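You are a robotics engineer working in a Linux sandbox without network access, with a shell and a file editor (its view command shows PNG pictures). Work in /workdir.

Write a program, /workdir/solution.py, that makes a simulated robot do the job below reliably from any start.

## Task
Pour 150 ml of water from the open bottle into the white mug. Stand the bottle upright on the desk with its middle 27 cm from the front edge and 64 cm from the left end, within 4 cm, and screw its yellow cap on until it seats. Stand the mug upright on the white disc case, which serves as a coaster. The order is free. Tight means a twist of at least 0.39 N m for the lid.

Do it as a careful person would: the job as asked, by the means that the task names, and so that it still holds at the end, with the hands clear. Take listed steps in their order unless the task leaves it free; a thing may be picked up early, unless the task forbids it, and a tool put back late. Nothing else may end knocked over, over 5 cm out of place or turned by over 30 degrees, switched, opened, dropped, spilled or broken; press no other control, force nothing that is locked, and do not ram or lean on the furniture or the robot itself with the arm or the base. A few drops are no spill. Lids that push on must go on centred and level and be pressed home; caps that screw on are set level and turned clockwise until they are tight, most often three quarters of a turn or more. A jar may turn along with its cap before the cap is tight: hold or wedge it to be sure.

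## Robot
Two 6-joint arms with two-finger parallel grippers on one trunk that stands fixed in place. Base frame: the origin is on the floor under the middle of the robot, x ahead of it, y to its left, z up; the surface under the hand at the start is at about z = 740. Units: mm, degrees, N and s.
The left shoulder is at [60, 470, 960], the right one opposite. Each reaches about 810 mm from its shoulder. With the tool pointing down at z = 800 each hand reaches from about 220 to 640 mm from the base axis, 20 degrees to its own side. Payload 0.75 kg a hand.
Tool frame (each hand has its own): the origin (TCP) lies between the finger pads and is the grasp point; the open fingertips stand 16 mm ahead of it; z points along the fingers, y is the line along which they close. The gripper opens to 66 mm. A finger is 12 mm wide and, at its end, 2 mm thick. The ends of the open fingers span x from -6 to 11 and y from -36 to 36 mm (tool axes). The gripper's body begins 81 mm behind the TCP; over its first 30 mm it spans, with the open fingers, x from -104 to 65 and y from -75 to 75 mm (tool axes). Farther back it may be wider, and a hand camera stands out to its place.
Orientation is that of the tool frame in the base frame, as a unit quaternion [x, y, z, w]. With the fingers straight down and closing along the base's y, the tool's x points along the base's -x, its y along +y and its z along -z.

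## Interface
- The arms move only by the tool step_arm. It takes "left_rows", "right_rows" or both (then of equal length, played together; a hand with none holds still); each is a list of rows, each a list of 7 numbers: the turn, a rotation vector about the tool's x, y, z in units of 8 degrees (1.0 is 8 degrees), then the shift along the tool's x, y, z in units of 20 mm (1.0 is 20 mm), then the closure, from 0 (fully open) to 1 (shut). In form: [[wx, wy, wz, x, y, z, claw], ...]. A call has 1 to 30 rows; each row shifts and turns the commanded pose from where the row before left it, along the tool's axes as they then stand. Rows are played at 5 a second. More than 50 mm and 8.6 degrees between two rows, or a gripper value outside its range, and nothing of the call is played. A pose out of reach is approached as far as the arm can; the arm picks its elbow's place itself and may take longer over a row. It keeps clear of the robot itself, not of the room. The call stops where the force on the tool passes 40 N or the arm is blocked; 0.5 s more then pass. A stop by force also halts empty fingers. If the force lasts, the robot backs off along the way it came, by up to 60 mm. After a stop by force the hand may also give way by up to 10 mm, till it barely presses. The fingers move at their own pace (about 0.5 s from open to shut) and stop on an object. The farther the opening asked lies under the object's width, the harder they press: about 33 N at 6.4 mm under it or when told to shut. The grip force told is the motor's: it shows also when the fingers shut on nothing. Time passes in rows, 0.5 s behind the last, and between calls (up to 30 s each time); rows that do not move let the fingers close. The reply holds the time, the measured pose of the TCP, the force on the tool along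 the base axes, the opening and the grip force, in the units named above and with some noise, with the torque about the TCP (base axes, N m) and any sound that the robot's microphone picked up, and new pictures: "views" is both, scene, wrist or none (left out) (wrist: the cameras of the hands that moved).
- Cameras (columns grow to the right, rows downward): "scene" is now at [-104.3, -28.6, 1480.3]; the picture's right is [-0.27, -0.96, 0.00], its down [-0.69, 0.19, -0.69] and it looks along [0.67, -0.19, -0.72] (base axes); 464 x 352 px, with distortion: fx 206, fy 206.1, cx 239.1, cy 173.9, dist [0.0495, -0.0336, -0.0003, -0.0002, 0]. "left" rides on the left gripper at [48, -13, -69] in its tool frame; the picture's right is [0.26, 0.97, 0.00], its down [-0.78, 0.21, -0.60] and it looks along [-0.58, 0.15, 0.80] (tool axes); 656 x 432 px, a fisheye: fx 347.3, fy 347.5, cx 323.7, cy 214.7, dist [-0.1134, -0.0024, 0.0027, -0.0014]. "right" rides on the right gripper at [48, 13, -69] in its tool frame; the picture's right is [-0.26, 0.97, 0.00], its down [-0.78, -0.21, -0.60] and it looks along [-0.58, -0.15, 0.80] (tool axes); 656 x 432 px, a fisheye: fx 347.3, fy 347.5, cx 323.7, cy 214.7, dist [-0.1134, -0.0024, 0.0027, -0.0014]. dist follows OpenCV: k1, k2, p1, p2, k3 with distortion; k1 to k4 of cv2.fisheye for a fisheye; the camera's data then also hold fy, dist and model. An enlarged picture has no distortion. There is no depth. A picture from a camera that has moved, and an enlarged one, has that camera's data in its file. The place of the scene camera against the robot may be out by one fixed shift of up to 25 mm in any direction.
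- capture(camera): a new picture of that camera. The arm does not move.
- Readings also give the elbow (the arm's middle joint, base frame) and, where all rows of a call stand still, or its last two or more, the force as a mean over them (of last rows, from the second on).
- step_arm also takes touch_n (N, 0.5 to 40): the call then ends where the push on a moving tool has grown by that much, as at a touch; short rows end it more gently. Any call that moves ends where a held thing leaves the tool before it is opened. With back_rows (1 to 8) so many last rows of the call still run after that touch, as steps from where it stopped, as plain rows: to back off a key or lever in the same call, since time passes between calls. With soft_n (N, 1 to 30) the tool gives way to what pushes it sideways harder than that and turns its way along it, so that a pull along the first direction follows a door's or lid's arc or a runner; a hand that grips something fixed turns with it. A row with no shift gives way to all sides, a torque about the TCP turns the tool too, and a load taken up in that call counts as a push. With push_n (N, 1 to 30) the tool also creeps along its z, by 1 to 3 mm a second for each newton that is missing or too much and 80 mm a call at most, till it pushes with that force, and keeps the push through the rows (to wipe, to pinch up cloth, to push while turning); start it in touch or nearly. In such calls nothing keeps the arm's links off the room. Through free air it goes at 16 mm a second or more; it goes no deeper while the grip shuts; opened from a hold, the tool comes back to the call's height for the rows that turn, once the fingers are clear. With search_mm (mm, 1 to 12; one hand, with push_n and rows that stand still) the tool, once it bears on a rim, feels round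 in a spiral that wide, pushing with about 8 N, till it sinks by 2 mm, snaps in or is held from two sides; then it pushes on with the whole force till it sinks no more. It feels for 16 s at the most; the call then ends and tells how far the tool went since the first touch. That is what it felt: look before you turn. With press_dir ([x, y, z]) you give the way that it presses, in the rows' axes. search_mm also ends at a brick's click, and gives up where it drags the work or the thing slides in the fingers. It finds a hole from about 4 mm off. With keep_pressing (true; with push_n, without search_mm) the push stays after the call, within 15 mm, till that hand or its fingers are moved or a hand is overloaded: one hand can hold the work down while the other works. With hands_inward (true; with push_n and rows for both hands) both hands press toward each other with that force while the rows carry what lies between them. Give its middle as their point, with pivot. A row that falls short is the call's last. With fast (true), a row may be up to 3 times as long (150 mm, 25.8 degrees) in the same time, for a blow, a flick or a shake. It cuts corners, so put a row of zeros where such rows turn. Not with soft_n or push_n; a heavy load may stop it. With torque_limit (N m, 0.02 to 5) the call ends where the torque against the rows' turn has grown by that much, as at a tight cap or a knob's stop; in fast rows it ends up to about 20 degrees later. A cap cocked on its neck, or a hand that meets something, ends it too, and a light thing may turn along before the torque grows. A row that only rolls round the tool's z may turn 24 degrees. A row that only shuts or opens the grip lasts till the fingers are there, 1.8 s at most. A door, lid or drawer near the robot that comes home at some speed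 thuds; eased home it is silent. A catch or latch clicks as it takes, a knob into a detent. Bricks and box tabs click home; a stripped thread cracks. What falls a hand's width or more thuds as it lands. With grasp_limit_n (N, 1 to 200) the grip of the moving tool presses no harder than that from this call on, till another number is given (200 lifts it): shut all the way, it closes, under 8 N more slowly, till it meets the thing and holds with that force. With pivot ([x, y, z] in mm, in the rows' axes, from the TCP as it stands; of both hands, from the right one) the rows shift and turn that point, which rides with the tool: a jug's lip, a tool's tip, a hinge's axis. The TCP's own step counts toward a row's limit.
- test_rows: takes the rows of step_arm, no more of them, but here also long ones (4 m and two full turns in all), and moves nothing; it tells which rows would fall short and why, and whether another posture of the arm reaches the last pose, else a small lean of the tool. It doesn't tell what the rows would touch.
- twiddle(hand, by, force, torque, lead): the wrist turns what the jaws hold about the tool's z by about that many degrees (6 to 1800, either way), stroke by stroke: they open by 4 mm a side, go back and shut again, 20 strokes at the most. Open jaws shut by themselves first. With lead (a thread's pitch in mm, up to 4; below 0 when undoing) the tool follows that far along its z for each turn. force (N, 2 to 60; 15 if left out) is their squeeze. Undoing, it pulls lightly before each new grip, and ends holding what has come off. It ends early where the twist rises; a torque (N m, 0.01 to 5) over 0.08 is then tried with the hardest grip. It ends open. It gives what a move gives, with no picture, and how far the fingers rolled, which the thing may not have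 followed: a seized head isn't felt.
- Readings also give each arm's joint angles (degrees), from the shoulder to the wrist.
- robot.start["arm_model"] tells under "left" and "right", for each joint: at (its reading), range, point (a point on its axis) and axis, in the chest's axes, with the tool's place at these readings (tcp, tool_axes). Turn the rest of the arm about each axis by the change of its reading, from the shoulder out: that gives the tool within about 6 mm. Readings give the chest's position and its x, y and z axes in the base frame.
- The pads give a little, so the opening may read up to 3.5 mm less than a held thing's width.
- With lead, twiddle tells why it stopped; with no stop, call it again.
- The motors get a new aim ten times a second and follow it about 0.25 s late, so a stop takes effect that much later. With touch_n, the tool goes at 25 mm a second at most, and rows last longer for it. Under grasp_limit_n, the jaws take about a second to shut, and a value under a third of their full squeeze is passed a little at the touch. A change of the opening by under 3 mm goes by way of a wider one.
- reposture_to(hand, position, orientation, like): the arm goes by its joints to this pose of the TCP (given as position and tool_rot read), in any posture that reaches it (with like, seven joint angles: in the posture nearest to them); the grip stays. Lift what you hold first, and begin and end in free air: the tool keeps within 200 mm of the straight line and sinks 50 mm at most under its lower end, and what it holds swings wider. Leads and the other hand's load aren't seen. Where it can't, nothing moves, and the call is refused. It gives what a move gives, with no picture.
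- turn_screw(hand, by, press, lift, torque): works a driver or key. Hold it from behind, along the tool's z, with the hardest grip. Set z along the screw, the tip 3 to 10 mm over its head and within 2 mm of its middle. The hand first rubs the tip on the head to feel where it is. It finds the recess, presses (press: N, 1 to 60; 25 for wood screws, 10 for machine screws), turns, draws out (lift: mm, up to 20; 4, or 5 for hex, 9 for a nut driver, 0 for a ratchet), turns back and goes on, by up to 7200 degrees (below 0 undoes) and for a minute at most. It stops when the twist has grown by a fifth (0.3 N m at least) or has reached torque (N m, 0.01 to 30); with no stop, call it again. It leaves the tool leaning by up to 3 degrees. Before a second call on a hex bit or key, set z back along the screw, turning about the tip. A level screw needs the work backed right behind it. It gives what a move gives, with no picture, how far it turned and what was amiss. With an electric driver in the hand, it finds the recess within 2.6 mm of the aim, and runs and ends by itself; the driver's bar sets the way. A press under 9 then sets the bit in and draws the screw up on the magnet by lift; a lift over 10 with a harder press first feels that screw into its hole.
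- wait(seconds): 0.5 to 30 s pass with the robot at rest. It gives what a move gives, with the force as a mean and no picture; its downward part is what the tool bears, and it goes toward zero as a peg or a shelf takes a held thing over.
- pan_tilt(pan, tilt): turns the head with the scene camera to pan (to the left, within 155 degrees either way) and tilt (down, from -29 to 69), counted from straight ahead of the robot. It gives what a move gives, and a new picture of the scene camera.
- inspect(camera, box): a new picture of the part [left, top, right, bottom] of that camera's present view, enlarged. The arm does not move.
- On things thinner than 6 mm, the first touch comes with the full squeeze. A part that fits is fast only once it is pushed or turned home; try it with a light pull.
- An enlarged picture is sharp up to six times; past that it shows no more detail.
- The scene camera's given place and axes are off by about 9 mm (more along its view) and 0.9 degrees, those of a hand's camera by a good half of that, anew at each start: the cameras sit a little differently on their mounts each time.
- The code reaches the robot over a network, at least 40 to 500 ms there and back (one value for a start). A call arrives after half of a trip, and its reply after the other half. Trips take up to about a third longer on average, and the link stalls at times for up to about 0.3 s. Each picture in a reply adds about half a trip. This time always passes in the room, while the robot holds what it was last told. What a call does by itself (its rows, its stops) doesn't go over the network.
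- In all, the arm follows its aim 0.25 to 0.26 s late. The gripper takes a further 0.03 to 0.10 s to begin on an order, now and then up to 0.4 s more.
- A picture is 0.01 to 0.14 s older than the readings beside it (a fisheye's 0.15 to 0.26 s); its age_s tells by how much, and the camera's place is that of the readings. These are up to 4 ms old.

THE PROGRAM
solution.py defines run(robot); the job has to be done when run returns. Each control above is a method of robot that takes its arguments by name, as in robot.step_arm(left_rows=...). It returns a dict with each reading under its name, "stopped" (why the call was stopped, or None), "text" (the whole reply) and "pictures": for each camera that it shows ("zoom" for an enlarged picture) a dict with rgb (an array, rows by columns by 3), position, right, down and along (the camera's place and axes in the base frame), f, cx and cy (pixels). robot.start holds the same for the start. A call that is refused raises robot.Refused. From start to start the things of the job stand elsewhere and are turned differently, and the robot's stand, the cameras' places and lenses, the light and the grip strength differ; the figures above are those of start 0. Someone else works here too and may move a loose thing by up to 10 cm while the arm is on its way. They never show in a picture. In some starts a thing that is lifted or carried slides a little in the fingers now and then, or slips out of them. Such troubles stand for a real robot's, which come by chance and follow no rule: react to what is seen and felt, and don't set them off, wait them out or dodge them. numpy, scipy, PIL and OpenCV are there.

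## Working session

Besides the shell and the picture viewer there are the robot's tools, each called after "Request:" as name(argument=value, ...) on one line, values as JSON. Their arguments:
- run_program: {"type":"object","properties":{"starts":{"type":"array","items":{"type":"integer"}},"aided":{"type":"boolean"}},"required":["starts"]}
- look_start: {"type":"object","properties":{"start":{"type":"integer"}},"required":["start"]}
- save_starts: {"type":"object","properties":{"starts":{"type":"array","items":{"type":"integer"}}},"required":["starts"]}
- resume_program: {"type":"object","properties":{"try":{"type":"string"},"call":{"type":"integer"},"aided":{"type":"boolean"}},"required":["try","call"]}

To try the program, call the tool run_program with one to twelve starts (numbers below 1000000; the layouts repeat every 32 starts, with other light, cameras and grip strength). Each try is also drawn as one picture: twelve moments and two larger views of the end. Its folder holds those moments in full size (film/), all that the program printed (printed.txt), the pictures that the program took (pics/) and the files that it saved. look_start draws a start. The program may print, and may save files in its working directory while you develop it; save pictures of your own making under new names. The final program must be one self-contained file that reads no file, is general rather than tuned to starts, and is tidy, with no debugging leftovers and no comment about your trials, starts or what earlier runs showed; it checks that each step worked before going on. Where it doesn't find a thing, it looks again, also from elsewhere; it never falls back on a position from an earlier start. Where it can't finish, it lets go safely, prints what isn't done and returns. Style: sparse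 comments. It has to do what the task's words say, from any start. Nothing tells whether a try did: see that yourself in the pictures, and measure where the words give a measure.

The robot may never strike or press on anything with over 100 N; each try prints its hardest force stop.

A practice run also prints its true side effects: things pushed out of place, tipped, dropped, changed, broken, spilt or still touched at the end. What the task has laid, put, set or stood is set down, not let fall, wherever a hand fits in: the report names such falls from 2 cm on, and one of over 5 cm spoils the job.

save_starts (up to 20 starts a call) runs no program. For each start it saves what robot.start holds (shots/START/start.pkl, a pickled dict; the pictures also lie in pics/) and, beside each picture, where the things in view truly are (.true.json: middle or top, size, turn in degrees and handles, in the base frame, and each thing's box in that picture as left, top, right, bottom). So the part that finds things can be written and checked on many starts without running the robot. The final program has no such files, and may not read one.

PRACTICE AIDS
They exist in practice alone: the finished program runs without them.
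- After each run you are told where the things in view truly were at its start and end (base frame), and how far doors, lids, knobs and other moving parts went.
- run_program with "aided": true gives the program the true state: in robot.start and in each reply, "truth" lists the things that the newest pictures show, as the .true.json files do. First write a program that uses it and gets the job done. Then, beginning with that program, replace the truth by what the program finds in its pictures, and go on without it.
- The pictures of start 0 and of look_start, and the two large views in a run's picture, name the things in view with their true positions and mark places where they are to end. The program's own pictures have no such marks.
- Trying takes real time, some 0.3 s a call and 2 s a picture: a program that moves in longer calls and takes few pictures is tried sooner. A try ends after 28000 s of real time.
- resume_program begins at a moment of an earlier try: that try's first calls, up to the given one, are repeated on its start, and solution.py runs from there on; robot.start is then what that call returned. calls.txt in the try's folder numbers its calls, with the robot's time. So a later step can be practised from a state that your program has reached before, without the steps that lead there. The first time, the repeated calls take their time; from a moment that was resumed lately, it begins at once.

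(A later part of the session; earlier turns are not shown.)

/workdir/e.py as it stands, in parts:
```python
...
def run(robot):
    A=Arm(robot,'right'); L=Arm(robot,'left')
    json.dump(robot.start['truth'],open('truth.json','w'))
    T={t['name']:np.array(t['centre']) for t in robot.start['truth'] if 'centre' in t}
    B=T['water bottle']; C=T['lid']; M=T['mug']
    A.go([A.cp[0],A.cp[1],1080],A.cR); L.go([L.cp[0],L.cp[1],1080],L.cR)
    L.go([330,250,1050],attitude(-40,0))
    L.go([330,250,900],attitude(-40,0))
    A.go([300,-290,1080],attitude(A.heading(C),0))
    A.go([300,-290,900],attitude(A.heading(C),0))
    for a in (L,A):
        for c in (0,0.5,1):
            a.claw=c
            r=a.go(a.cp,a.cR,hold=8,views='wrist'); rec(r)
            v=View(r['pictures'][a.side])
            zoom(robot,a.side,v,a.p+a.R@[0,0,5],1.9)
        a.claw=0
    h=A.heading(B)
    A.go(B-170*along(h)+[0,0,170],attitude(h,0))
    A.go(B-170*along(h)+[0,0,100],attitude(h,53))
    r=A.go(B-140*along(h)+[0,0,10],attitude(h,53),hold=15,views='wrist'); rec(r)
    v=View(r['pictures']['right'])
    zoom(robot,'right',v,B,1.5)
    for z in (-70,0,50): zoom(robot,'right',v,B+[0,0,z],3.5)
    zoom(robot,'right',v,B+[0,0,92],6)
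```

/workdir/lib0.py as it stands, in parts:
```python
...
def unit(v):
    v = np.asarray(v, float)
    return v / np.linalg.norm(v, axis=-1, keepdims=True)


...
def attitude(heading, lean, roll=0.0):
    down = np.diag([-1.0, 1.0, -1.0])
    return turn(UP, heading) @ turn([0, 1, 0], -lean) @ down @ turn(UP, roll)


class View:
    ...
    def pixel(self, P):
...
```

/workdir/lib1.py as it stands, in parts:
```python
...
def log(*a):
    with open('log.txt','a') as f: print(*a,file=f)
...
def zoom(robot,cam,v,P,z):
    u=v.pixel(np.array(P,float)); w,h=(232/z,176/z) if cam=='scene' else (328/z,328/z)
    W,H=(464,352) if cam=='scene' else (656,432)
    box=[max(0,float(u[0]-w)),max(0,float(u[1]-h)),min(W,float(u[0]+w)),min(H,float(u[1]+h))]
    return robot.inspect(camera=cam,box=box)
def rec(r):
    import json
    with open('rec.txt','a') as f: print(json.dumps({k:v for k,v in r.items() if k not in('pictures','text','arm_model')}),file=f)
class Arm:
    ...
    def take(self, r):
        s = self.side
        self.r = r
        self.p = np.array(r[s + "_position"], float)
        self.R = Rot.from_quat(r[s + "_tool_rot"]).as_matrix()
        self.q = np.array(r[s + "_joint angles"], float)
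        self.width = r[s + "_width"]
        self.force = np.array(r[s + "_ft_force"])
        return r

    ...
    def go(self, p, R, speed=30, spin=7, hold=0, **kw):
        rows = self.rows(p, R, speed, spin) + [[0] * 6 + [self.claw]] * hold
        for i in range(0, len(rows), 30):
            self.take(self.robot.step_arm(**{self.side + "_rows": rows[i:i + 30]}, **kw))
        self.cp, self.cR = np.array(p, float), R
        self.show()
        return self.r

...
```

View /workdir/pics/m.png

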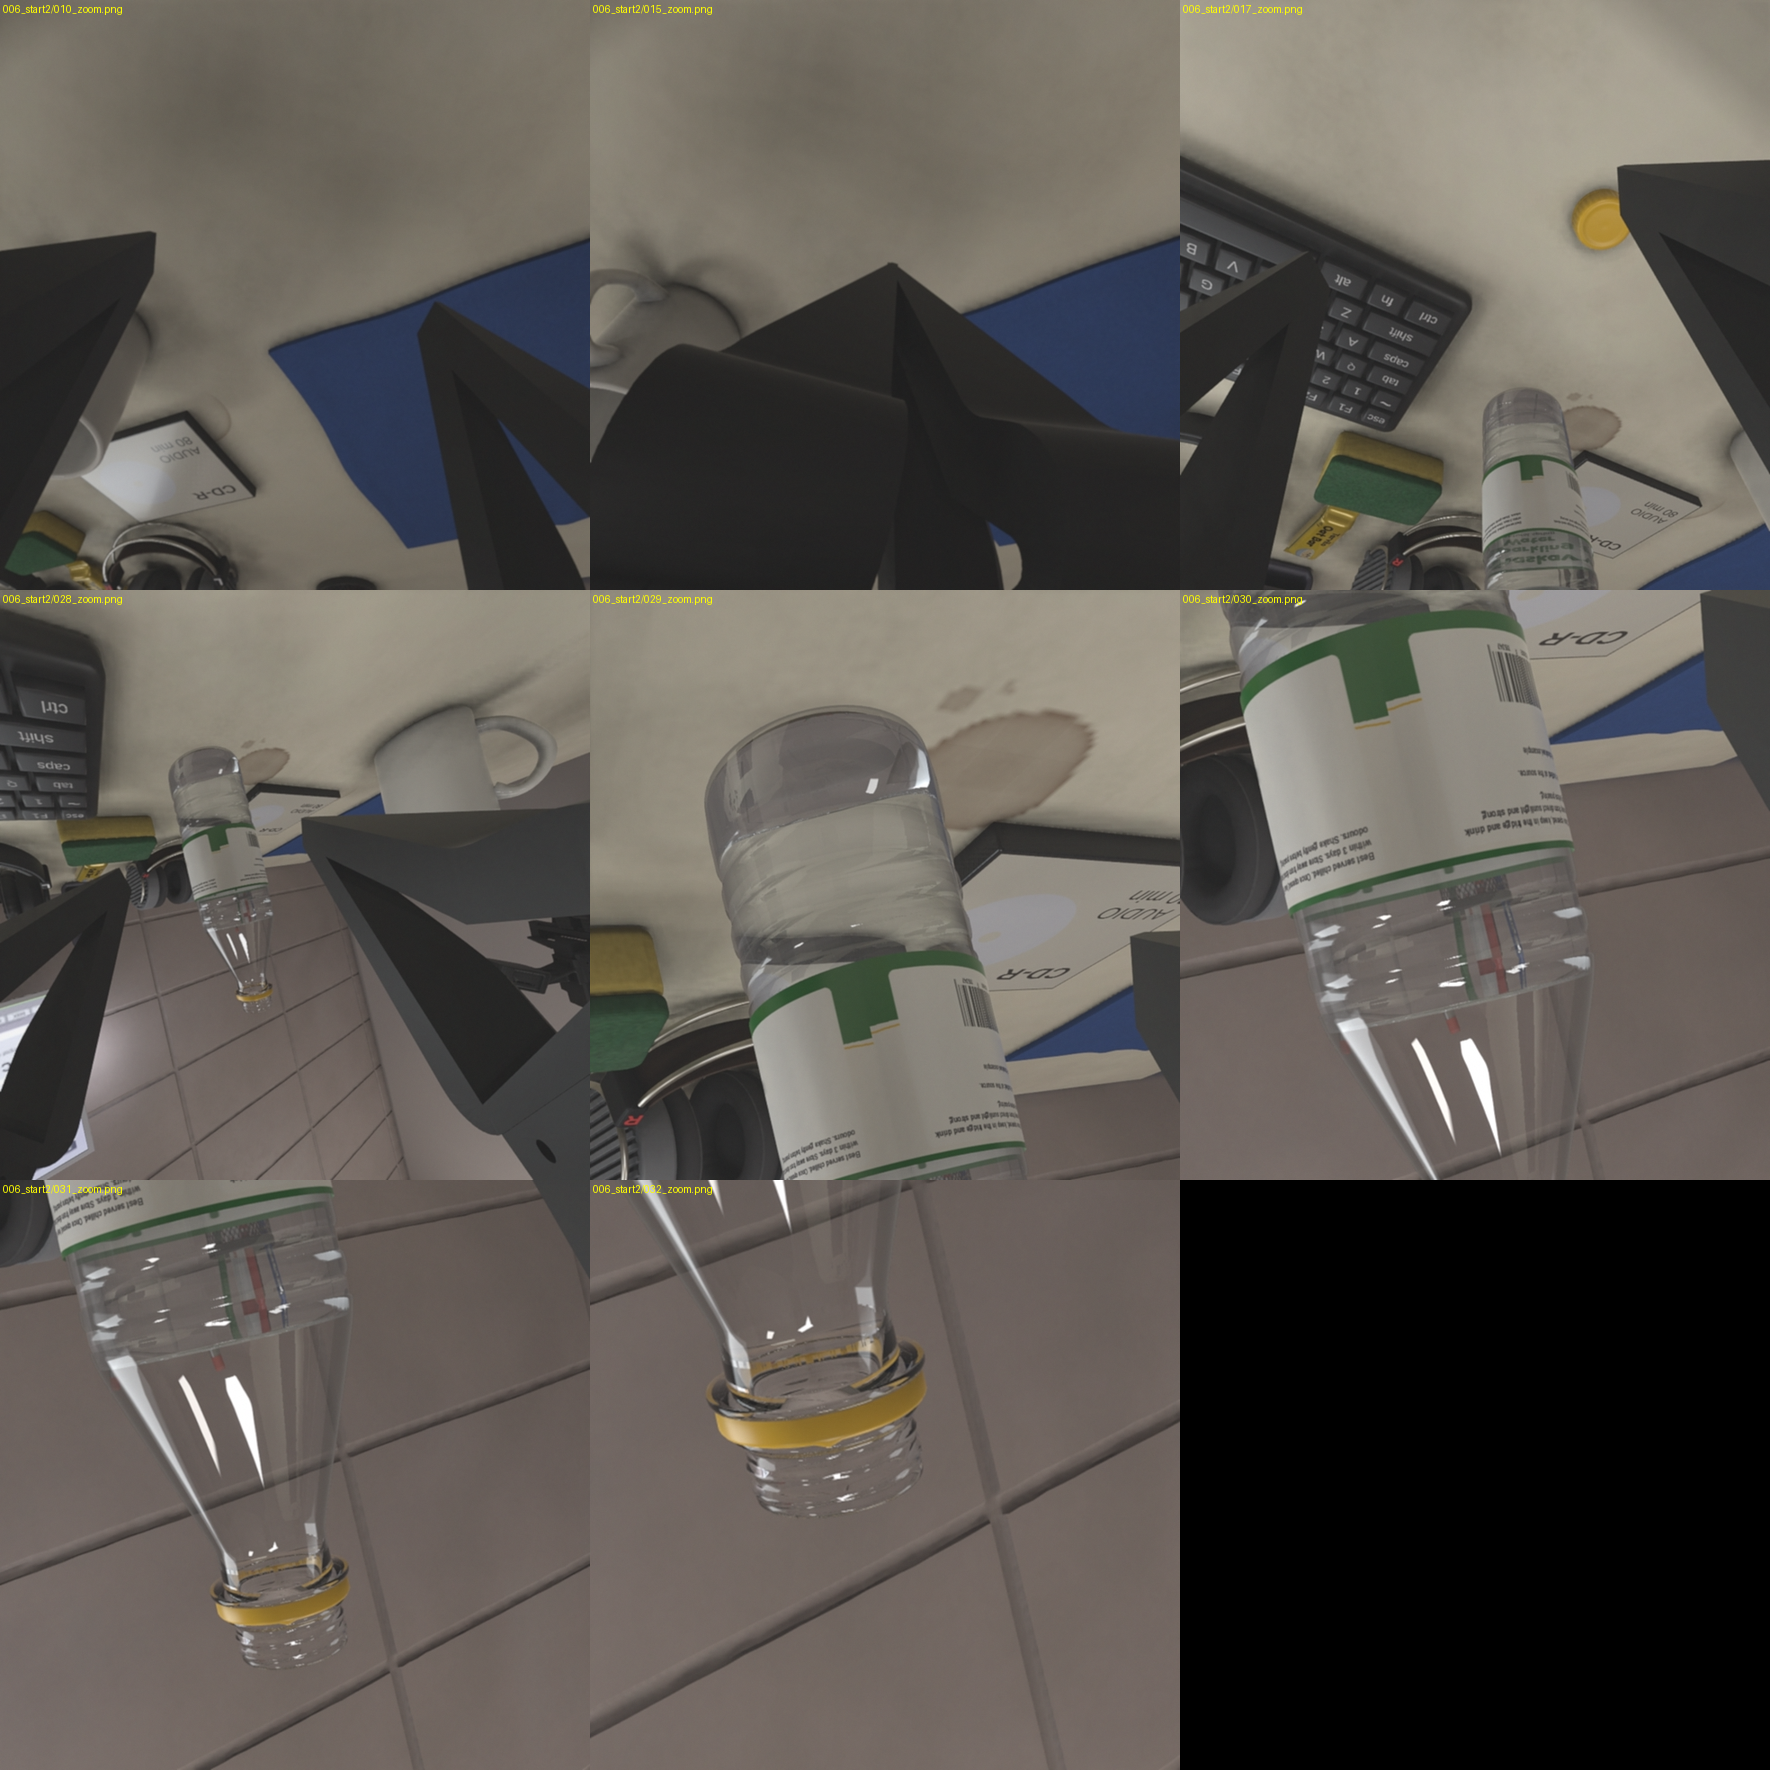

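```bash
cd /workdir; cat > dev.py <<'E'
import json,glob,os,pickle
from lib0 import *
from PIL import Image
np.set_printoptions(precision=2,suppress=True,linewidth=200)
def pic(f):
    j=json.load(open(f[:-4]+'.json')); j['rgb']=np.array(Image.open(f).convert('RGB')); return j
def load(f): return View(pic(f))
def pics(d,kind='zoom'): return sorted(glob.glob(f'{d}/pics/*_{kind}.png'))
def truth(d): return {t['name']:t for t in json.load(open(d+'/truth.json'))}
def recs(d): return [json.loads(l) for l in open(d+'/rec.txt')]
def grab(img,uv):
    uv=np.asarray(uv,np.float32)
    return cv2.remap(img,uv[...,0],uv[...,1],cv2.INTER_LINEAR)
def save(f,*ims,cols=None):
    cols=cols or len(ims)
    ims=[np.dstack([i]*3) if i.ndim==2 else i for i in ims]
    h=max(i.shape[0] for i in ims);w=max(i.shape[1] for i in ims)
    M=np.zeros((h*((len(ims)+cols-1)//cols),w*cols,3),np.uint8)
    for k,i in enumerate(ims): M[h*(k//cols):h*(k//cols)+i.shape[0],w*(k%cols):w*(k%cols)+i.shape[1]]=np.clip(i,0,255)
    Image.fromarray(M).save(f)
def dots(img,uv,c=(255,0,0)):
    for u in np.asarray(uv).reshape(-1,2):
        if np.all(np.abs(u)<5000): cv2.circle(img,tuple(int(round(x*16)) for x in u),8,c,-1,cv2.LINE_AA,4)
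E
cat > t2.py <<'E'
from dev import *
from scipy.optimize import least_squares
d='runs/006_start2'; z=pics(d); V=[load(f) for f in z[7:11]]
# hand picked points (montage coords /0.9)
def P(x,y,ox,oy): return np.array([x-ox,y-oy])/0.9
left=[(0,P(706,800,590,590)),(2,P(86,1335,0,1180))]
right=[(0,P(937,780,590,590)),(2,P(350,1298,0,1180))]
B=np.array(truth(d)['water bottle']['centre'])-[0,0,106]
cam=V[0].p
rays=[V[i].ray(u) for i,u in left+right]
def frame(x): return B+x[:3], Rot.from_rotvec([x[3],x[4],0],degrees=True).as_matrix()
def res(x):
    b,R=frame(x);a=R[:,2];r=[]
    for k,ray in enumerate(rays):
        n=unit(np.cross(ray,a)); r.append(abs((b-cam)@n)-32)
    ray=V[3].ray(P(838,1516,590,1180)); 
    u=unit(np.cross(np.cross(a,cam-b),a))
    r.append(np.linalg.norm(np.cross(b+213*a+12*u-cam,ray)))
    ray=V[0].ray(P(812,708,590,590))
    r.append(np.linalg.norm(np.cross(b+1*a+27*u-cam,ray)))
    return np.r_[r,x*0.01]
s=least_squares(res,np.zeros(5));print(s.x,s.fun[:6])
b,R=frame(s.x);a=R[:,2];u=unit(np.cross(np.cross(a,cam-b),a));w=np.cross(a,u)
print('cam height',(cam-b)@a,'dist',(cam-b)@u)
S,Z=np.meshgrid(np.arange(-45,45,.2),np.arange(225,-15,-.2))
G=b+S[...,None]*w+Z[...,None]*a
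out=np.zeros(S.shape+(3,),np.uint8)
for v in V:
    uv=v.pixel(G);m=(uv>1).all(-1)&(uv<654).all(-1);out[m]=grab(v.rgb,uv)[m]
out=np.clip(out*1.4,0,255).astype(np.uint8)
for zz in range(0,221,10):
    y=int((225-zz)*5);out[y,::4]=(255,0,0);cv2.putText(out,str(zz),(0,y),0,0.4,(255,255,0))
for ss in (-32,-30,-15,0,15,30,32): out[::5,int((ss+45)*5)]=(0,0,255)
save('pics/m.png',out)
E
python3 t2.py
```

```text
[ -0.25  -7.68 -11.07   0.    -0.49] [-0.03 -1.28 -1.61 -1.26  0.61  1.65]
cam height 135.85252118576145 dist 220.60565836397586
```

View /workdir/pics/m.png

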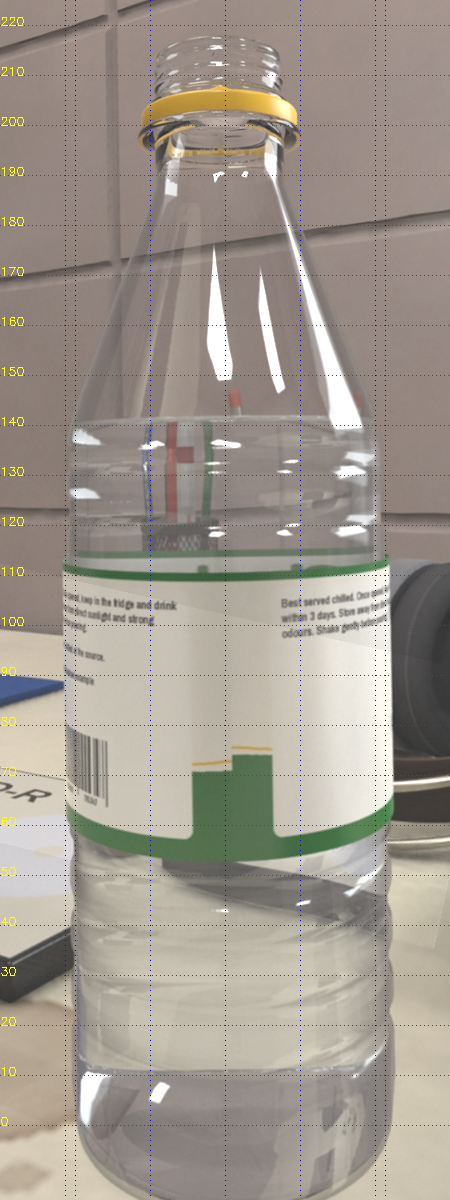

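```bash
cd /workdir; cat > t3.py <<'E'
from dev import *
from scipy.optimize import least_squares
from scipy.ndimage import map_coordinates, gaussian_filter
data=[]
for s in (2,4,7):
    d=f'runs/006_start{s}'; z=pics(d); R=recs(d)
    for i,(side) in enumerate(['left']*3+['right']*3):
        if i%3==2: continue
        r=R[i]; v=load(z[i]); Rt=Rot.from_quat(r[side+'_tool_rot']).as_matrix(); p=np.array(r[side+'_position'])
        f=sorted(glob.glob(f'{d}/pics/*_{side}.png'))[1+i%3]; v0=load(f)
        v.p=(v0.p-p)@Rt; v.R=Rt.T@v0.R
        data.append((s,side,r[side+'_width'],v))
        print(s,side,r[side+'_width'],v.p,v.R.T.round(4).tolist())
def edges(m,w):
    xa,xb,t,a,b,c,dd=m
    E=[]
    for s in (1,-1):
        h=w/2
        A=np.array([xa,s*h,16]);B=np.array([xb,s*h,16]);C=np.array([xa,s*(h+t),16])
        E+=[(B+np.array([a,s*b,-1])*1.5,B+np.array([a,s*b,-1])*22,A),(A+(B-A)*.12,A+(B-A)*.88,C+[0,s*3,-8]),(C+np.array([c,s*dd,-1])*1.5,C+np.array([c,s*dd,-1])*22,B),(A+(C-A)*.3,A+(C-A)*.7,B)]
    return E
def measure(v,m,w,off,reach):
    g=gaussian_filter(np.log(v.rgb.astype(float).mean(-1)+5),1.0); out=[]
    for k,(P,Q,I) in enumerate(edges(m,w)):
        t=np.linspace(0,1,12 if k%4<3 else 3)[:,None]; X=P+(Q-P)*t
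        uv=v.pixel(X-off); d=unit(uv[-1]-uv[0]); n=np.array([d[1],-d[0]])
        if (v.pixel(I-off)-uv[0])@n>0: n=-n
        ss=np.arange(-reach,reach+.1,.25); pr=map_coordinates(g,(uv[:,None]+ss[:,None]*n)[...,::-1].transpose(2,0,1),order=1)
        gr=np.gradient(pr,axis=1)*4; j=gr.argmax(1); ok=gr.max(1)>0.06
        out.append((k,t[ok],uv[ok]+ss[j][ok,None]*n))
    return out
keys=sorted({(s,side) for s,side,_,_ in data})
m=np.array([6,-6,2,-0.2,0,0.3,0.4]);offs=np.zeros((len(keys),3));rots=np.zeros((len(keys),3))
# coarse
for i,k in enumerate(keys):
    v,w=[(v,w) for s,side,w,v in data if (s,side)==k][0]
    g=gaussian_filter(np.log(v.rgb.astype(float).mean(-1)+5),2.0)
    best=[]
    O=np.stack(np.meshgrid(*[np.arange(-9,9.1,.75)]*3),-1).reshape(-1,3);sc=0
    for P,Q,I in edges(m,w):
        X=P+(Q-P)*np.array([0,.2,.4])[:,None]; uv=v.pixel(X-O[:,None]); d=unit(uv[0,-1]-uv[0,0]); n=np.array([d[1],-d[0]])
        if (v.pixel(I-O[0])-uv[0,0])@n>0: n=-n
        f=lambda u: map_coordinates(g,u[...,::-1].transpose(2,0,1),order=1)
        sc=sc+np.clip(f(uv+3*n)-f(uv-3*n),-.3,.3).sum(1)
    offs[i]=O[sc.argmax()]
for reach in (16,10,6,4,3):
    M=[measure(v,m,w,offs[keys.index((s,side))],reach) for s,side,w,v in data]
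    def res(x):
        m=x[:7].copy();O=x[7:].reshape(-1,3);r=[[(m[0]+m[1])*10]]
        for (s,side,w,v),me in zip(data,M):
            E=edges(m,w);o=O[keys.index((s,side))]
            for k,t,u in me:
                a,b=v.pixel(np.array(E[k][:2])-o);d=unit(b-a);r.append((u-a)@[d[1],-d[0]])
        return np.concatenate(r)
    so=least_squares(res,np.r_[m,offs.ravel()],loss='cauchy',f_scale=1.0);m=so.x[:7];offs=so.x[7:].reshape(-1,3)
    print(reach,m,np.median(np.abs(so.fun)),len(so.fun))
print(offs,offs.mean(0))
ims=[]
for s,side,w,v in data[:4]:
    im=(v.rgb*1.0).clip(0,255).astype(np.uint8)
    for P,Q,I in edges(m,w): dots(im,v.pixel(P+(Q-P)*np.linspace(0,1,8)[:,None]-offs[keys.index((s,side))]))
    ims.append(im[130:500])
save('pics/m.png',*ims,cols=2)
E
python3 t3.py
```

```text
2 left 66.3 [ 46.44 -12.65 -69.52] [[0.2576, 0.9662, 0.0009], [-0.7762, 0.2075, -0.5954], [-0.5755, 0.1527, 0.8034]]
2 left 33.1 [ 47.13 -12.82 -69.56] [[0.2575, 0.9663, -0.0008], [-0.7764, 0.2064, -0.5955], [-0.5753, 0.154, 0.8033]]
2 right 65.7 [ 47.94  12.76 -68.56] [[-0.2561, 0.9666, 0.0001], [-0.7764, -0.2056, -0.5958], [-0.5759, -0.1527, 0.8031]]
2 right 32.7 [ 47.85  12.59 -68.67] [[-0.2555, 0.9668, -0.0009], [-0.777, -0.206, -0.5948], [-0.5753, -0.1513, 0.8039]]
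4 left 65.8 [ 48.84 -12.24 -69.76] [[0.2548, 0.967, 0.0009], [-0.7752, 0.2048, -0.5976], [-0.578, 0.1516, 0.8018]]
4 left 33.1 [ 48.69 -12.63 -69.57] [[0.2562, 0.9666, 0.0013], [-0.7749, 0.2062, -0.5974], [-0.5778, 0.1521, 0.8019]]
4 right 65.7 [ 47.6   12.83 -68.64] [[-0.2566, 0.9665, 0.0018], [-0.7752, -0.2046, -0.5976], [-0.5772, -0.1547, 0.8018]]
4 right 32.9 [ 47.74  12.97 -68.74] [[-0.2565, 0.9665, 0.0033], [-0.7763, -0.204, -0.5964], [-0.5758, -0.1555, 0.8027]]
7 left 66.0 [ 46.7  -11.98 -69.43] [[0.2556, 0.9668, -0.0007], [-0.776, 0.2047, -0.5966], [-0.5766, 0.1531, 0.8026]]
7 left 33.0 [ 47.05 -11.61 -69.42] [[0.2557, 0.9667, -0.0005], [-0.775, 0.2047, -0.5979], [-0.5779, 0.1533, 0.8016]]
7 right 66.3 [ 44.28  11.44 -64.3 ] [[-0.2547, 0.967, 0.0003], [-0.7769, -0.2044, -0.5956], [-0.5759, -0.1519, 0.8033]]
7 right 33.1 [ 44.48  11.54 -64.1 ] [[-0.2551, 0.9669, 0.0002], [-0.7761, -0.2046, -0.5965], [-0.5768, -0.1523, 0.8026]]
16 [ 4.97 -4.97  1.82 -0.36  0.1   0.18  0.51] 0.79420506415957 786
10 [ 4.96 -4.96  1.76 -0.36  0.1   0.17  0.52] 0.6889116511654728 787
6 [ 4.95 -4.95  1.84 -0.37  0.1   0.18  0.51] 0.707916369817804 750
4 [ 4.96 -4.96  1.8  -0.37  0.1   0.17  0.52] 0.5955216797047967 706
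3 [ 4.95 -4.95  1.82 -0.37  0.1   0.17  0.53] 0.5485500759190411 688
[[ 0.19 -0.94 -3.07]
 [ 1.84 -5.53  5.  ]
 [-8.83 -1.66  1.7 ]
 [-9.12 -4.91  0.25]
 [-0.57 -6.06 -9.52]
 [ 2.25  1.88 -8.19]] [-2.37 -2.87 -2.3 ]
```

View /workdir/pics/m.png

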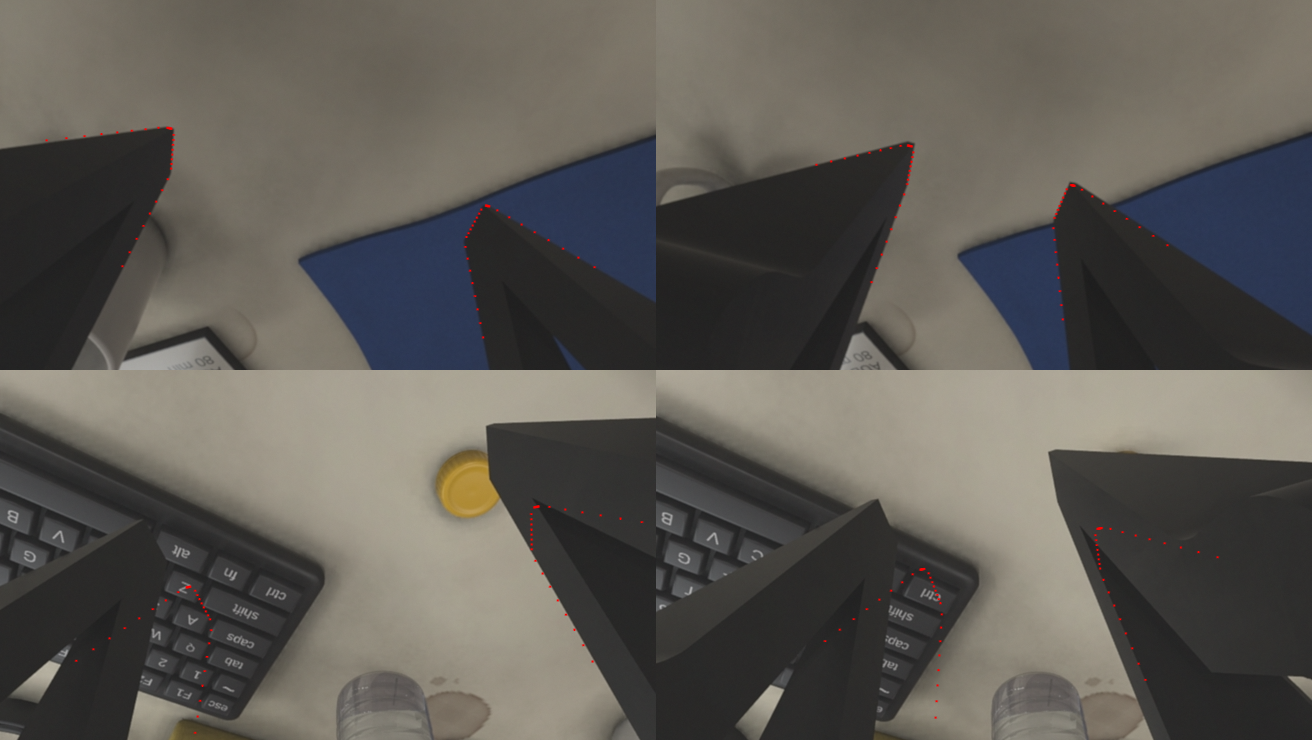

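```bash
cd /workdir; cat > e.py <<'E'
import json
def run(robot):
    A=Arm(robot,'right'); L=Arm(robot,'left')
    json.dump(robot.start['truth'],open('truth.json','w'))
    for a,s in ((L,1),(A,-1)):
        a.go([a.cp[0],a.cp[1],1080],a.cR)
        a.go([300,s*400,1080],attitude(-s*60,0))
        a.go([290,s*400,830],attitude(-s*75,0))
        for c in (0,0.5):
            a.claw=c
            r=a.go(a.cp,a.cR,hold=12,views='wrist'); rec(r)
            v=View(r['pictures'][a.side])
            zoom(robot,a.side,v,a.p+a.R@[0,0,12],1.9)
        a.claw=0
E
cat lib0.py lib1.py e.py > solution.py
```

```text
(no output)
```

Request:
run_program(starts=[1,2,5,8,9,10], aided=true)

```text
start 1: the program ran to its end; ended at 26 s after 14 calls; force stops 0; side effects: none; picture: runs/007_start1/film.png
truly, at the start (base frame, mm): water bottle middle [455.0, -94.0, 846.0], turned -3.0 degrees; mug middle [452.0, 26.0, 787.0], turned 88.0 degrees; left desk end top [515.0, -155.0, 740.0], turned -90.0 degrees; sealed white disc case middle [590.0, -50.0, 745.0], turned -90.0 degrees; lid middle [360.0, -250.0, 746.0], turned -90.0 degrees; sponge middle [638.0, -260.0, 756.0]
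truly, at the end (base frame, mm): water bottle middle [455.0, -94.0, 846.0], turned -3.0 degrees; mug middle [452.0, 26.0, 787.0], turned 88.0 degrees; left desk end top [515.0, -155.0, 740.0], turned -90.0 degrees; sealed white disc case middle [590.0, -50.0, 745.0], turned -90.0 degrees; lid middle [360.0, -250.0, 746.0], turned -90.0 degrees; keyboard middle [515.0, -500.0, 753.0], turned -88.0 degrees; sponge middle [638.0, -260.0, 756.0]; microfibre cloth middle [651.0, 279.0, 743.0], its own corners [[474.0, 437.0, 743.0], [495.0, 114.0, 744.0], [817.0, 128.0, 743.0], [797.0, 450.0, 745.0]], 100% lying open

start 2: the program ran to its end; ended at 33 s after 14 calls; force stops 0; side effects: none; picture: runs/007_start2/film.png
truly, at the start (base frame, mm): water bottle middle [468.0, -143.0, 846.0], turned 125.0 degrees; mug middle [366.0, 63.0, 787.0], turned 162.0 degrees; left desk end top [465.0, -105.0, 740.0], turned -90.0 degrees; sealed white disc case middle [540.0, 0.0, 745.0], turned -90.0 degrees; lid middle [310.0, -200.0, 746.0], turned -90.0 degrees
truly, at the end (base frame, mm): water bottle middle [468.0, -143.0, 846.0], turned 125.0 degrees; mug middle [366.0, 63.0, 787.0], turned 162.0 degrees; left desk end top [465.0, -105.0, 740.0], turned -90.0 degrees; sealed white disc case middle [540.0, 0.0, 745.0], turned -90.0 degrees; keyboard middle [465.0, -450.0, 753.0], turned -88.0 degrees; lid middle [310.0, -200.0, 746.0], turned -90.0 degrees; microfibre cloth middle [601.0, 329.0, 743.0], its own corners [[424.0, 487.0, 743.0], [445.0, 164.0, 744.0], [767.0, 178.0, 743.0], [747.0, 500.0, 745.0]], 100% lying open; sponge middle [588.0, -210.0, 756.0]; black headphones middle [684.0, -350.0, 783.0], turned -90.0 degrees

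start 5: the program ran to its end; ended at 25 s after 14 calls; force stops 0; side effects: none; picture: runs/007_start5/film.png
truly, at the start (base frame, mm): water bottle middle [408.0, -1.0, 846.0], turned 90.0 degrees; mug middle [375.0, 134.0, 787.0], turned -85.0 degrees; left desk end top [465.0, -55.0, 740.0], turned -90.0 degrees; sealed white disc case middle [540.0, 50.0, 745.0], turned -90.0 degrees; lid middle [310.0, -150.0, 746.0], turned -90.0 degrees; sponge middle [588.0, -160.0, 756.0]
truly, at the end (base frame, mm): water bottle middle [408.0, -1.0, 846.0], turned 90.0 degrees; mug middle [375.0, 134.0, 787.0], turned -85.0 degrees; left desk end top [465.0, -55.0, 740.0], turned -90.0 degrees; sealed white disc case middle [540.0, 50.0, 745.0], turned -90.0 degrees; keyboard middle [465.0, -400.0, 753.0], turned -88.0 degrees; lid middle [310.0, -150.0, 746.0], turned -90.0 degrees; microfibre cloth middle [601.0, 379.0, 743.0], its own corners [[424.0, 537.0, 743.0], [445.0, 214.0, 744.0], [768.0, 228.0, 743.0], [747.0, 550.0, 745.0]], 100% lying open; sponge middle [588.0, -160.0, 756.0]; black headphones middle [684.0, -300.0, 783.0], turned -90.0 degrees

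start 8: the program ran to its end; ended at 28 s after 14 calls; force stops 0; side effects: none; picture: runs/007_start8/film.png
truly, at the start (base frame, mm): water bottle middle [403.0, -174.0, 846.0], turned -180.0 degrees; mug middle [400.0, 60.0, 787.0], turned -108.0 degrees; left desk end top [465.0, -105.0, 740.0], turned -90.0 degrees; sealed white disc case middle [540.0, 0.0, 745.0], turned -90.0 degrees; lid middle [310.0, -200.0, 746.0], turned -90.0 degrees; sponge middle [588.0, -210.0, 756.0]; keyboard middle [465.0, -450.0, 753.0], turned -88.0 degrees; black headphones middle [684.0, -350.0, 783.0], turned -90.0 degrees
truly, at the end (base frame, mm): water bottle middle [403.0, -174.0, 846.0], turned -180.0 degrees; mug middle [400.0, 60.0, 787.0], turned -108.0 degrees; left desk end top [465.0, -105.0, 740.0], turned -90.0 degrees; sealed white disc case middle [540.0, 0.0, 745.0], turned -90.0 degrees; keyboard middle [465.0, -450.0, 753.0], turned -88.0 degrees; lid middle [310.0, -200.0, 746.0], turned -90.0 degrees; microfibre cloth middle [601.0, 329.0, 743.0], its own corners [[424.0, 487.0, 743.0], [445.0, 164.0, 744.0], [767.0, 178.0, 743.0], [747.0, 500.0, 745.0]], 100% lying open; sponge middle [588.0, -210.0, 756.0]; black headphones middle [684.0, -350.0, 783.0], turned -90.0 degrees

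start 9: the program ran to its end; ended at 30 s after 14 calls; force stops 0; side effects: none; picture: runs/007_start9/film.png
truly, at the start (base frame, mm): water bottle middle [389.0, -94.0, 846.0], turned 139.0 degrees; mug middle [392.0, 33.0, 787.0], turned 180.0 degrees; left desk end top [465.0, -155.0, 740.0], turned -90.0 degrees; sealed white disc case middle [540.0, -50.0, 745.0], turned -90.0 degrees; lid middle [310.0, -250.0, 746.0], turned -90.0 degrees
truly, at the end (base frame, mm): water bottle middle [389.0, -94.0, 846.0], turned 139.0 degrees; mug middle [392.0, 33.0, 787.0], turned 180.0 degrees; left desk end top [465.0, -155.0, 740.0], turned -90.0 degrees; sealed white disc case middle [540.0, -50.0, 745.0], turned -90.0 degrees; lid middle [310.0, -250.0, 746.0], turned -90.0 degrees; keyboard middle [465.0, -500.0, 753.0], turned -88.0 degrees; sponge middle [588.0, -260.0, 756.0]; microfibre cloth middle [601.0, 279.0, 743.0], its own corners [[424.0, 437.0, 743.0], [445.0, 114.0, 744.0], [767.0, 128.0, 743.0], [747.0, 450.0, 745.0]], 100% lying open; black headphones middle [684.0, -400.0, 783.0], turned -90.0 degrees; snack bar middle [715.0, -272.0, 750.0], turned -6.0 degrees

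start 10: the program ran to its end; ended at 25 s after 14 calls; force stops 0; side effects: none; picture: runs/007_start10/film.png
truly, at the start (base frame, mm): water bottle middle [404.0, 18.0, 846.0], turned 87.0 degrees; mug middle [399.0, 146.0, 787.0], turned -82.0 degrees; left desk end top [465.0, -55.0, 740.0], turned -90.0 degrees; sealed white disc case middle [540.0, 50.0, 745.0], turned -90.0 degrees; lid middle [310.0, -150.0, 746.0], turned -90.0 degrees; sponge middle [588.0, -160.0, 756.0]; keyboard middle [465.0, -400.0, 753.0], turned -88.0 degrees
truly, at the end (base frame, mm): water bottle middle [404.0, 18.0, 846.0], turned 87.0 degrees; mug middle [399.0, 146.0, 787.0], turned -82.0 degrees; left desk end top [465.0, -55.0, 740.0], turned -90.0 degrees; sealed white disc case middle [540.0, 50.0, 745.0], turned -90.0 degrees; keyboard middle [465.0, -400.0, 753.0], turned -88.0 degrees; lid middle [310.0, -150.0, 746.0], turned -90.0 degrees; microfibre cloth middle [601.0, 379.0, 743.0], its own corners [[424.0, 537.0, 743.0], [445.0, 214.0, 744.0], [768.0, 228.0, 743.0], [747.0, 550.0, 745.0]], 100% lying open; sponge middle [588.0, -160.0, 756.0]; black headphones middle [684.0, -300.0, 783.0], turned -90.0 degrees
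```

```bash
cd /workdir; python3 - <<'E'
s=open('t3.py').read()
s=s.replace("for s in (2,4,7):","for s in (1,2,5,8,9,10):").replace("runs/006_","runs/007_").replace("['left']*3+['right']*3","['left']*2+['right']*2").replace("        if i%3==2: continue\n","").replace("[1+i%3]","[1+i%2]").replace("        print(s,side,r[side+'_width'],v.p,v.R.T.round(4).tolist())\n","")
s=s.replace("m=np.array([6,-6,2,-0.2,0,0.3,0.4])","m=np.array([5.5,-5.5,2,-0.36,0.1,0.18,0.5])").replace("np.arange(-9,9.1,.75)","np.arange(-14,14.1,.75)").replace("-.3,.3","-.8,.8")
s=s.replace("print(offs,offs.mean(0))","print(np.c_[offs,[[v.p for s,side,w,v in data if (s,side)==k][0] for k in keys]],offs.mean(0))")
s=s.replace("for s,side,w,v in data[:4]:","for s,side,w,v in data[4:8]:")
open('t3.py','w').write(s)
E
python3 t3.py
```

```text
16 [ 5.03 -5.03  1.67 -0.35  0.1   0.19  0.46] 0.4751742032234956 1830
10 [ 5.03 -5.03  1.62 -0.35  0.1   0.19  0.46] 0.47986807961061334 1820
6 [ 5.04 -5.04  1.62 -0.35  0.1   0.19  0.46] 0.4983931162723477 1815
4 [ 5.03 -5.03  1.61 -0.35  0.1   0.19  0.46] 0.49026880635213144 1812
3 [ 5.04 -5.04  1.62 -0.35  0.1   0.19  0.46] 0.49910220159082097 1810
[[ -3.35  -2.53   0.36  48.7  -12.12 -69.56]
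 [  3.14   2.8   -7.43  47.81  12.67 -68.63]
 [ -0.46  -1.54  -2.87  47.17 -11.88 -69.62]
 [-12.43  -0.18  -0.69  47.95  12.72 -68.72]
 [ -6.46   0.6   -7.73  46.98 -13.82 -69.22]
 [  1.46  -0.97  -2.    47.95  13.02 -68.46]
 [ -6.19  -4.15   3.26  46.98 -13.08 -69.37]
 [ -1.87   4.33  -4.83  47.87  12.89 -68.86]
 [  0.97  -2.54  -4.87  47.85 -12.04 -69.45]
 [ -4.12   1.05 -11.07  47.65  12.64 -68.66]
 [ -0.77  -1.7    6.05  48.31 -11.61 -69.56]
 [ -1.63  -2.56  -2.13  47.98  12.32 -68.58]] [-2.64 -0.62 -2.83]
```

View /workdir/pics/m.png

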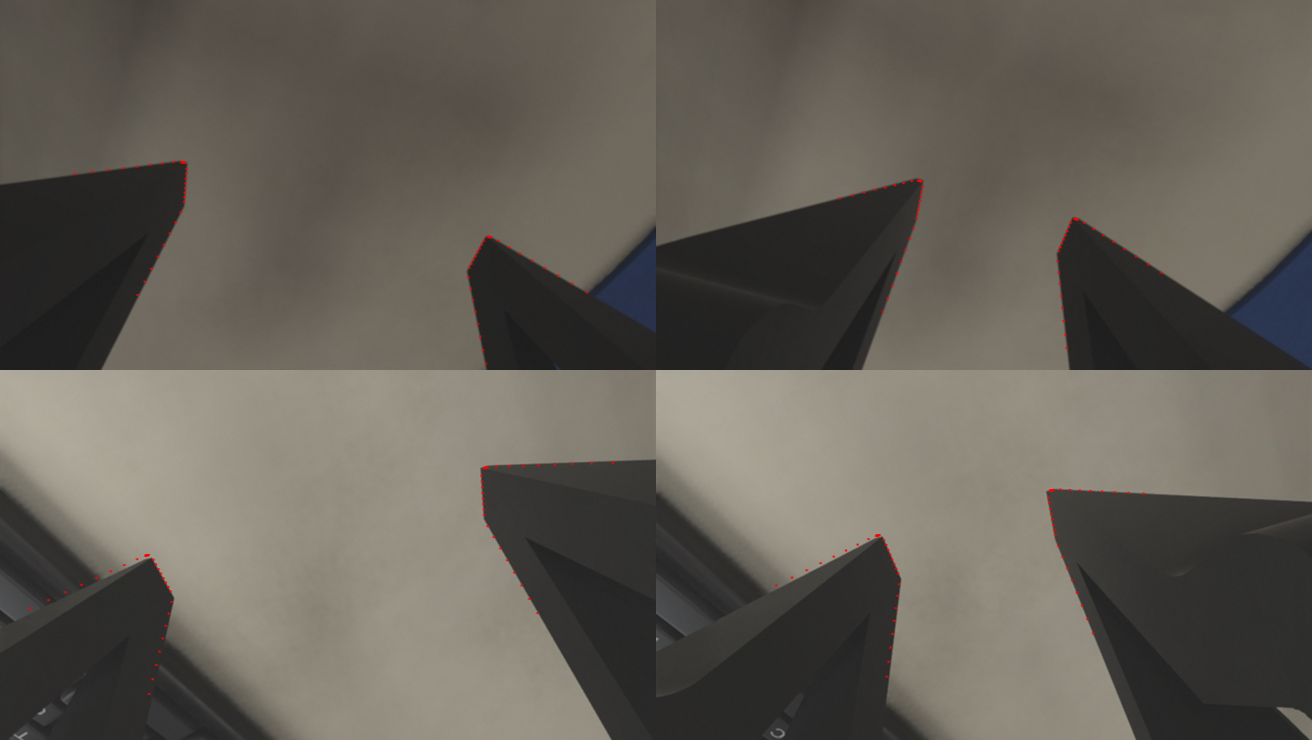

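```bash
cd /workdir; python3 - <<'E'
s=open('t3.py').read()
i=s.index("for reach in (16")
s=s[:i]+'''
import copy
def moved(v,o):
    u=copy.copy(v);u.p=v.p+o[:3];u.R=Rot.from_rotvec(o[3:],degrees=True).as_matrix()@v.R;return u
offs=np.c_[offs,rots];Z=np.zeros(3)
wd=np.zeros(len(data))
for reach in (16,10,6,4,3):
    M=[measure(moved(v,offs[keys.index((s,side))]),m,w,Z,reach) for s,side,w,v in data]
    def res(x):
        m=x[:7].copy();O=x[8:].reshape(-1,6);r=[[(m[0]+m[1])*10],O[:,3:].ravel()*0.1,O[:,3:].mean(0)*3]
        for (s,side,w,v),me in zip(data,M):
            E=edges(m,(66 if w>50 else 33)+x[7]);o=O[keys.index((s,side))];u_=moved(v,o)
            PP=u_.pixel(np.array([e[:2] for e in E]))
            for k,t,u in me:
                a,b=PP[k];d=unit(b-a);r.append((u-a)@[d[1],-d[0]])
        return np.concatenate(r)
    so=least_squares(res,np.r_[m,0,offs.ravel()],loss='cauchy',f_scale=1.0,max_nfev=20);m=so.x[:7];offs=so.x[8:].reshape(-1,6)
    print(reach,m.round(3).tolist(),so.x[7],np.median(np.abs(so.fun)),len(so.fun))
print(offs,offs.mean(0),offs.std(0))
'''
open('t4.py','w').write(s)
E
time python3 t4.py
```

```text
16 [4.981, -4.981, 1.612, -0.355, 0.097, 0.2, 0.433] -0.14275354905043777 0.22005443469918476 1869
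10 [4.983, -4.983, 1.549, -0.353, 0.096, 0.199, 0.439] -0.1339139849705669 0.1949619310410997 1859
6 [4.983, -4.983, 1.557, -0.354, 0.096, 0.199, 0.439] -0.1437144913976445 0.20055166085610948 1850
4 [4.982, -4.982, 1.55, -0.352, 0.096, 0.199, 0.438] -0.14011211238479673 0.19170074434239906 1847
3 [4.987, -4.987, 1.556, -0.352, 0.096, 0.199, 0.439] -0.14089740598459413 0.19593592207939334 1847
[[ -4.06  -2.68   0.12   0.06   0.37  -0.27]
 [  2.17   3.13  -7.6    0.02   0.46   0.33]
 [ -0.35  -1.39  -2.05   0.01  -0.34   0.04]
 [-12.05   0.24  -0.73  -0.09  -0.2    0.72]
 [ -5.77  -0.38  -6.9   -0.27  -0.75  -0.63]
 [  1.44  -0.7   -1.44  -0.03  -0.26   0.35]
 [ -7.12  -4.05   3.     0.28   0.49  -0.38]
 [ -2.74   5.21  -4.84   0.59   0.46   0.03]
 [ -0.09  -2.9   -5.39  -0.59   0.68   0.4 ]
 [ -4.58   0.93 -10.83  -0.33   0.2    0.49]
 [ -1.47  -2.52   6.12  -0.27   0.25  -0.5 ]
 [ -2.65  -0.44  -1.68   1.03   0.41   0.65]] [-3.1  -0.46 -2.69  0.04  0.15  0.1 ] [3.81 2.52 4.52 0.42 0.41 0.44]
real	0m16.969s
user	0m23.561s
sys	0m0.160s
```

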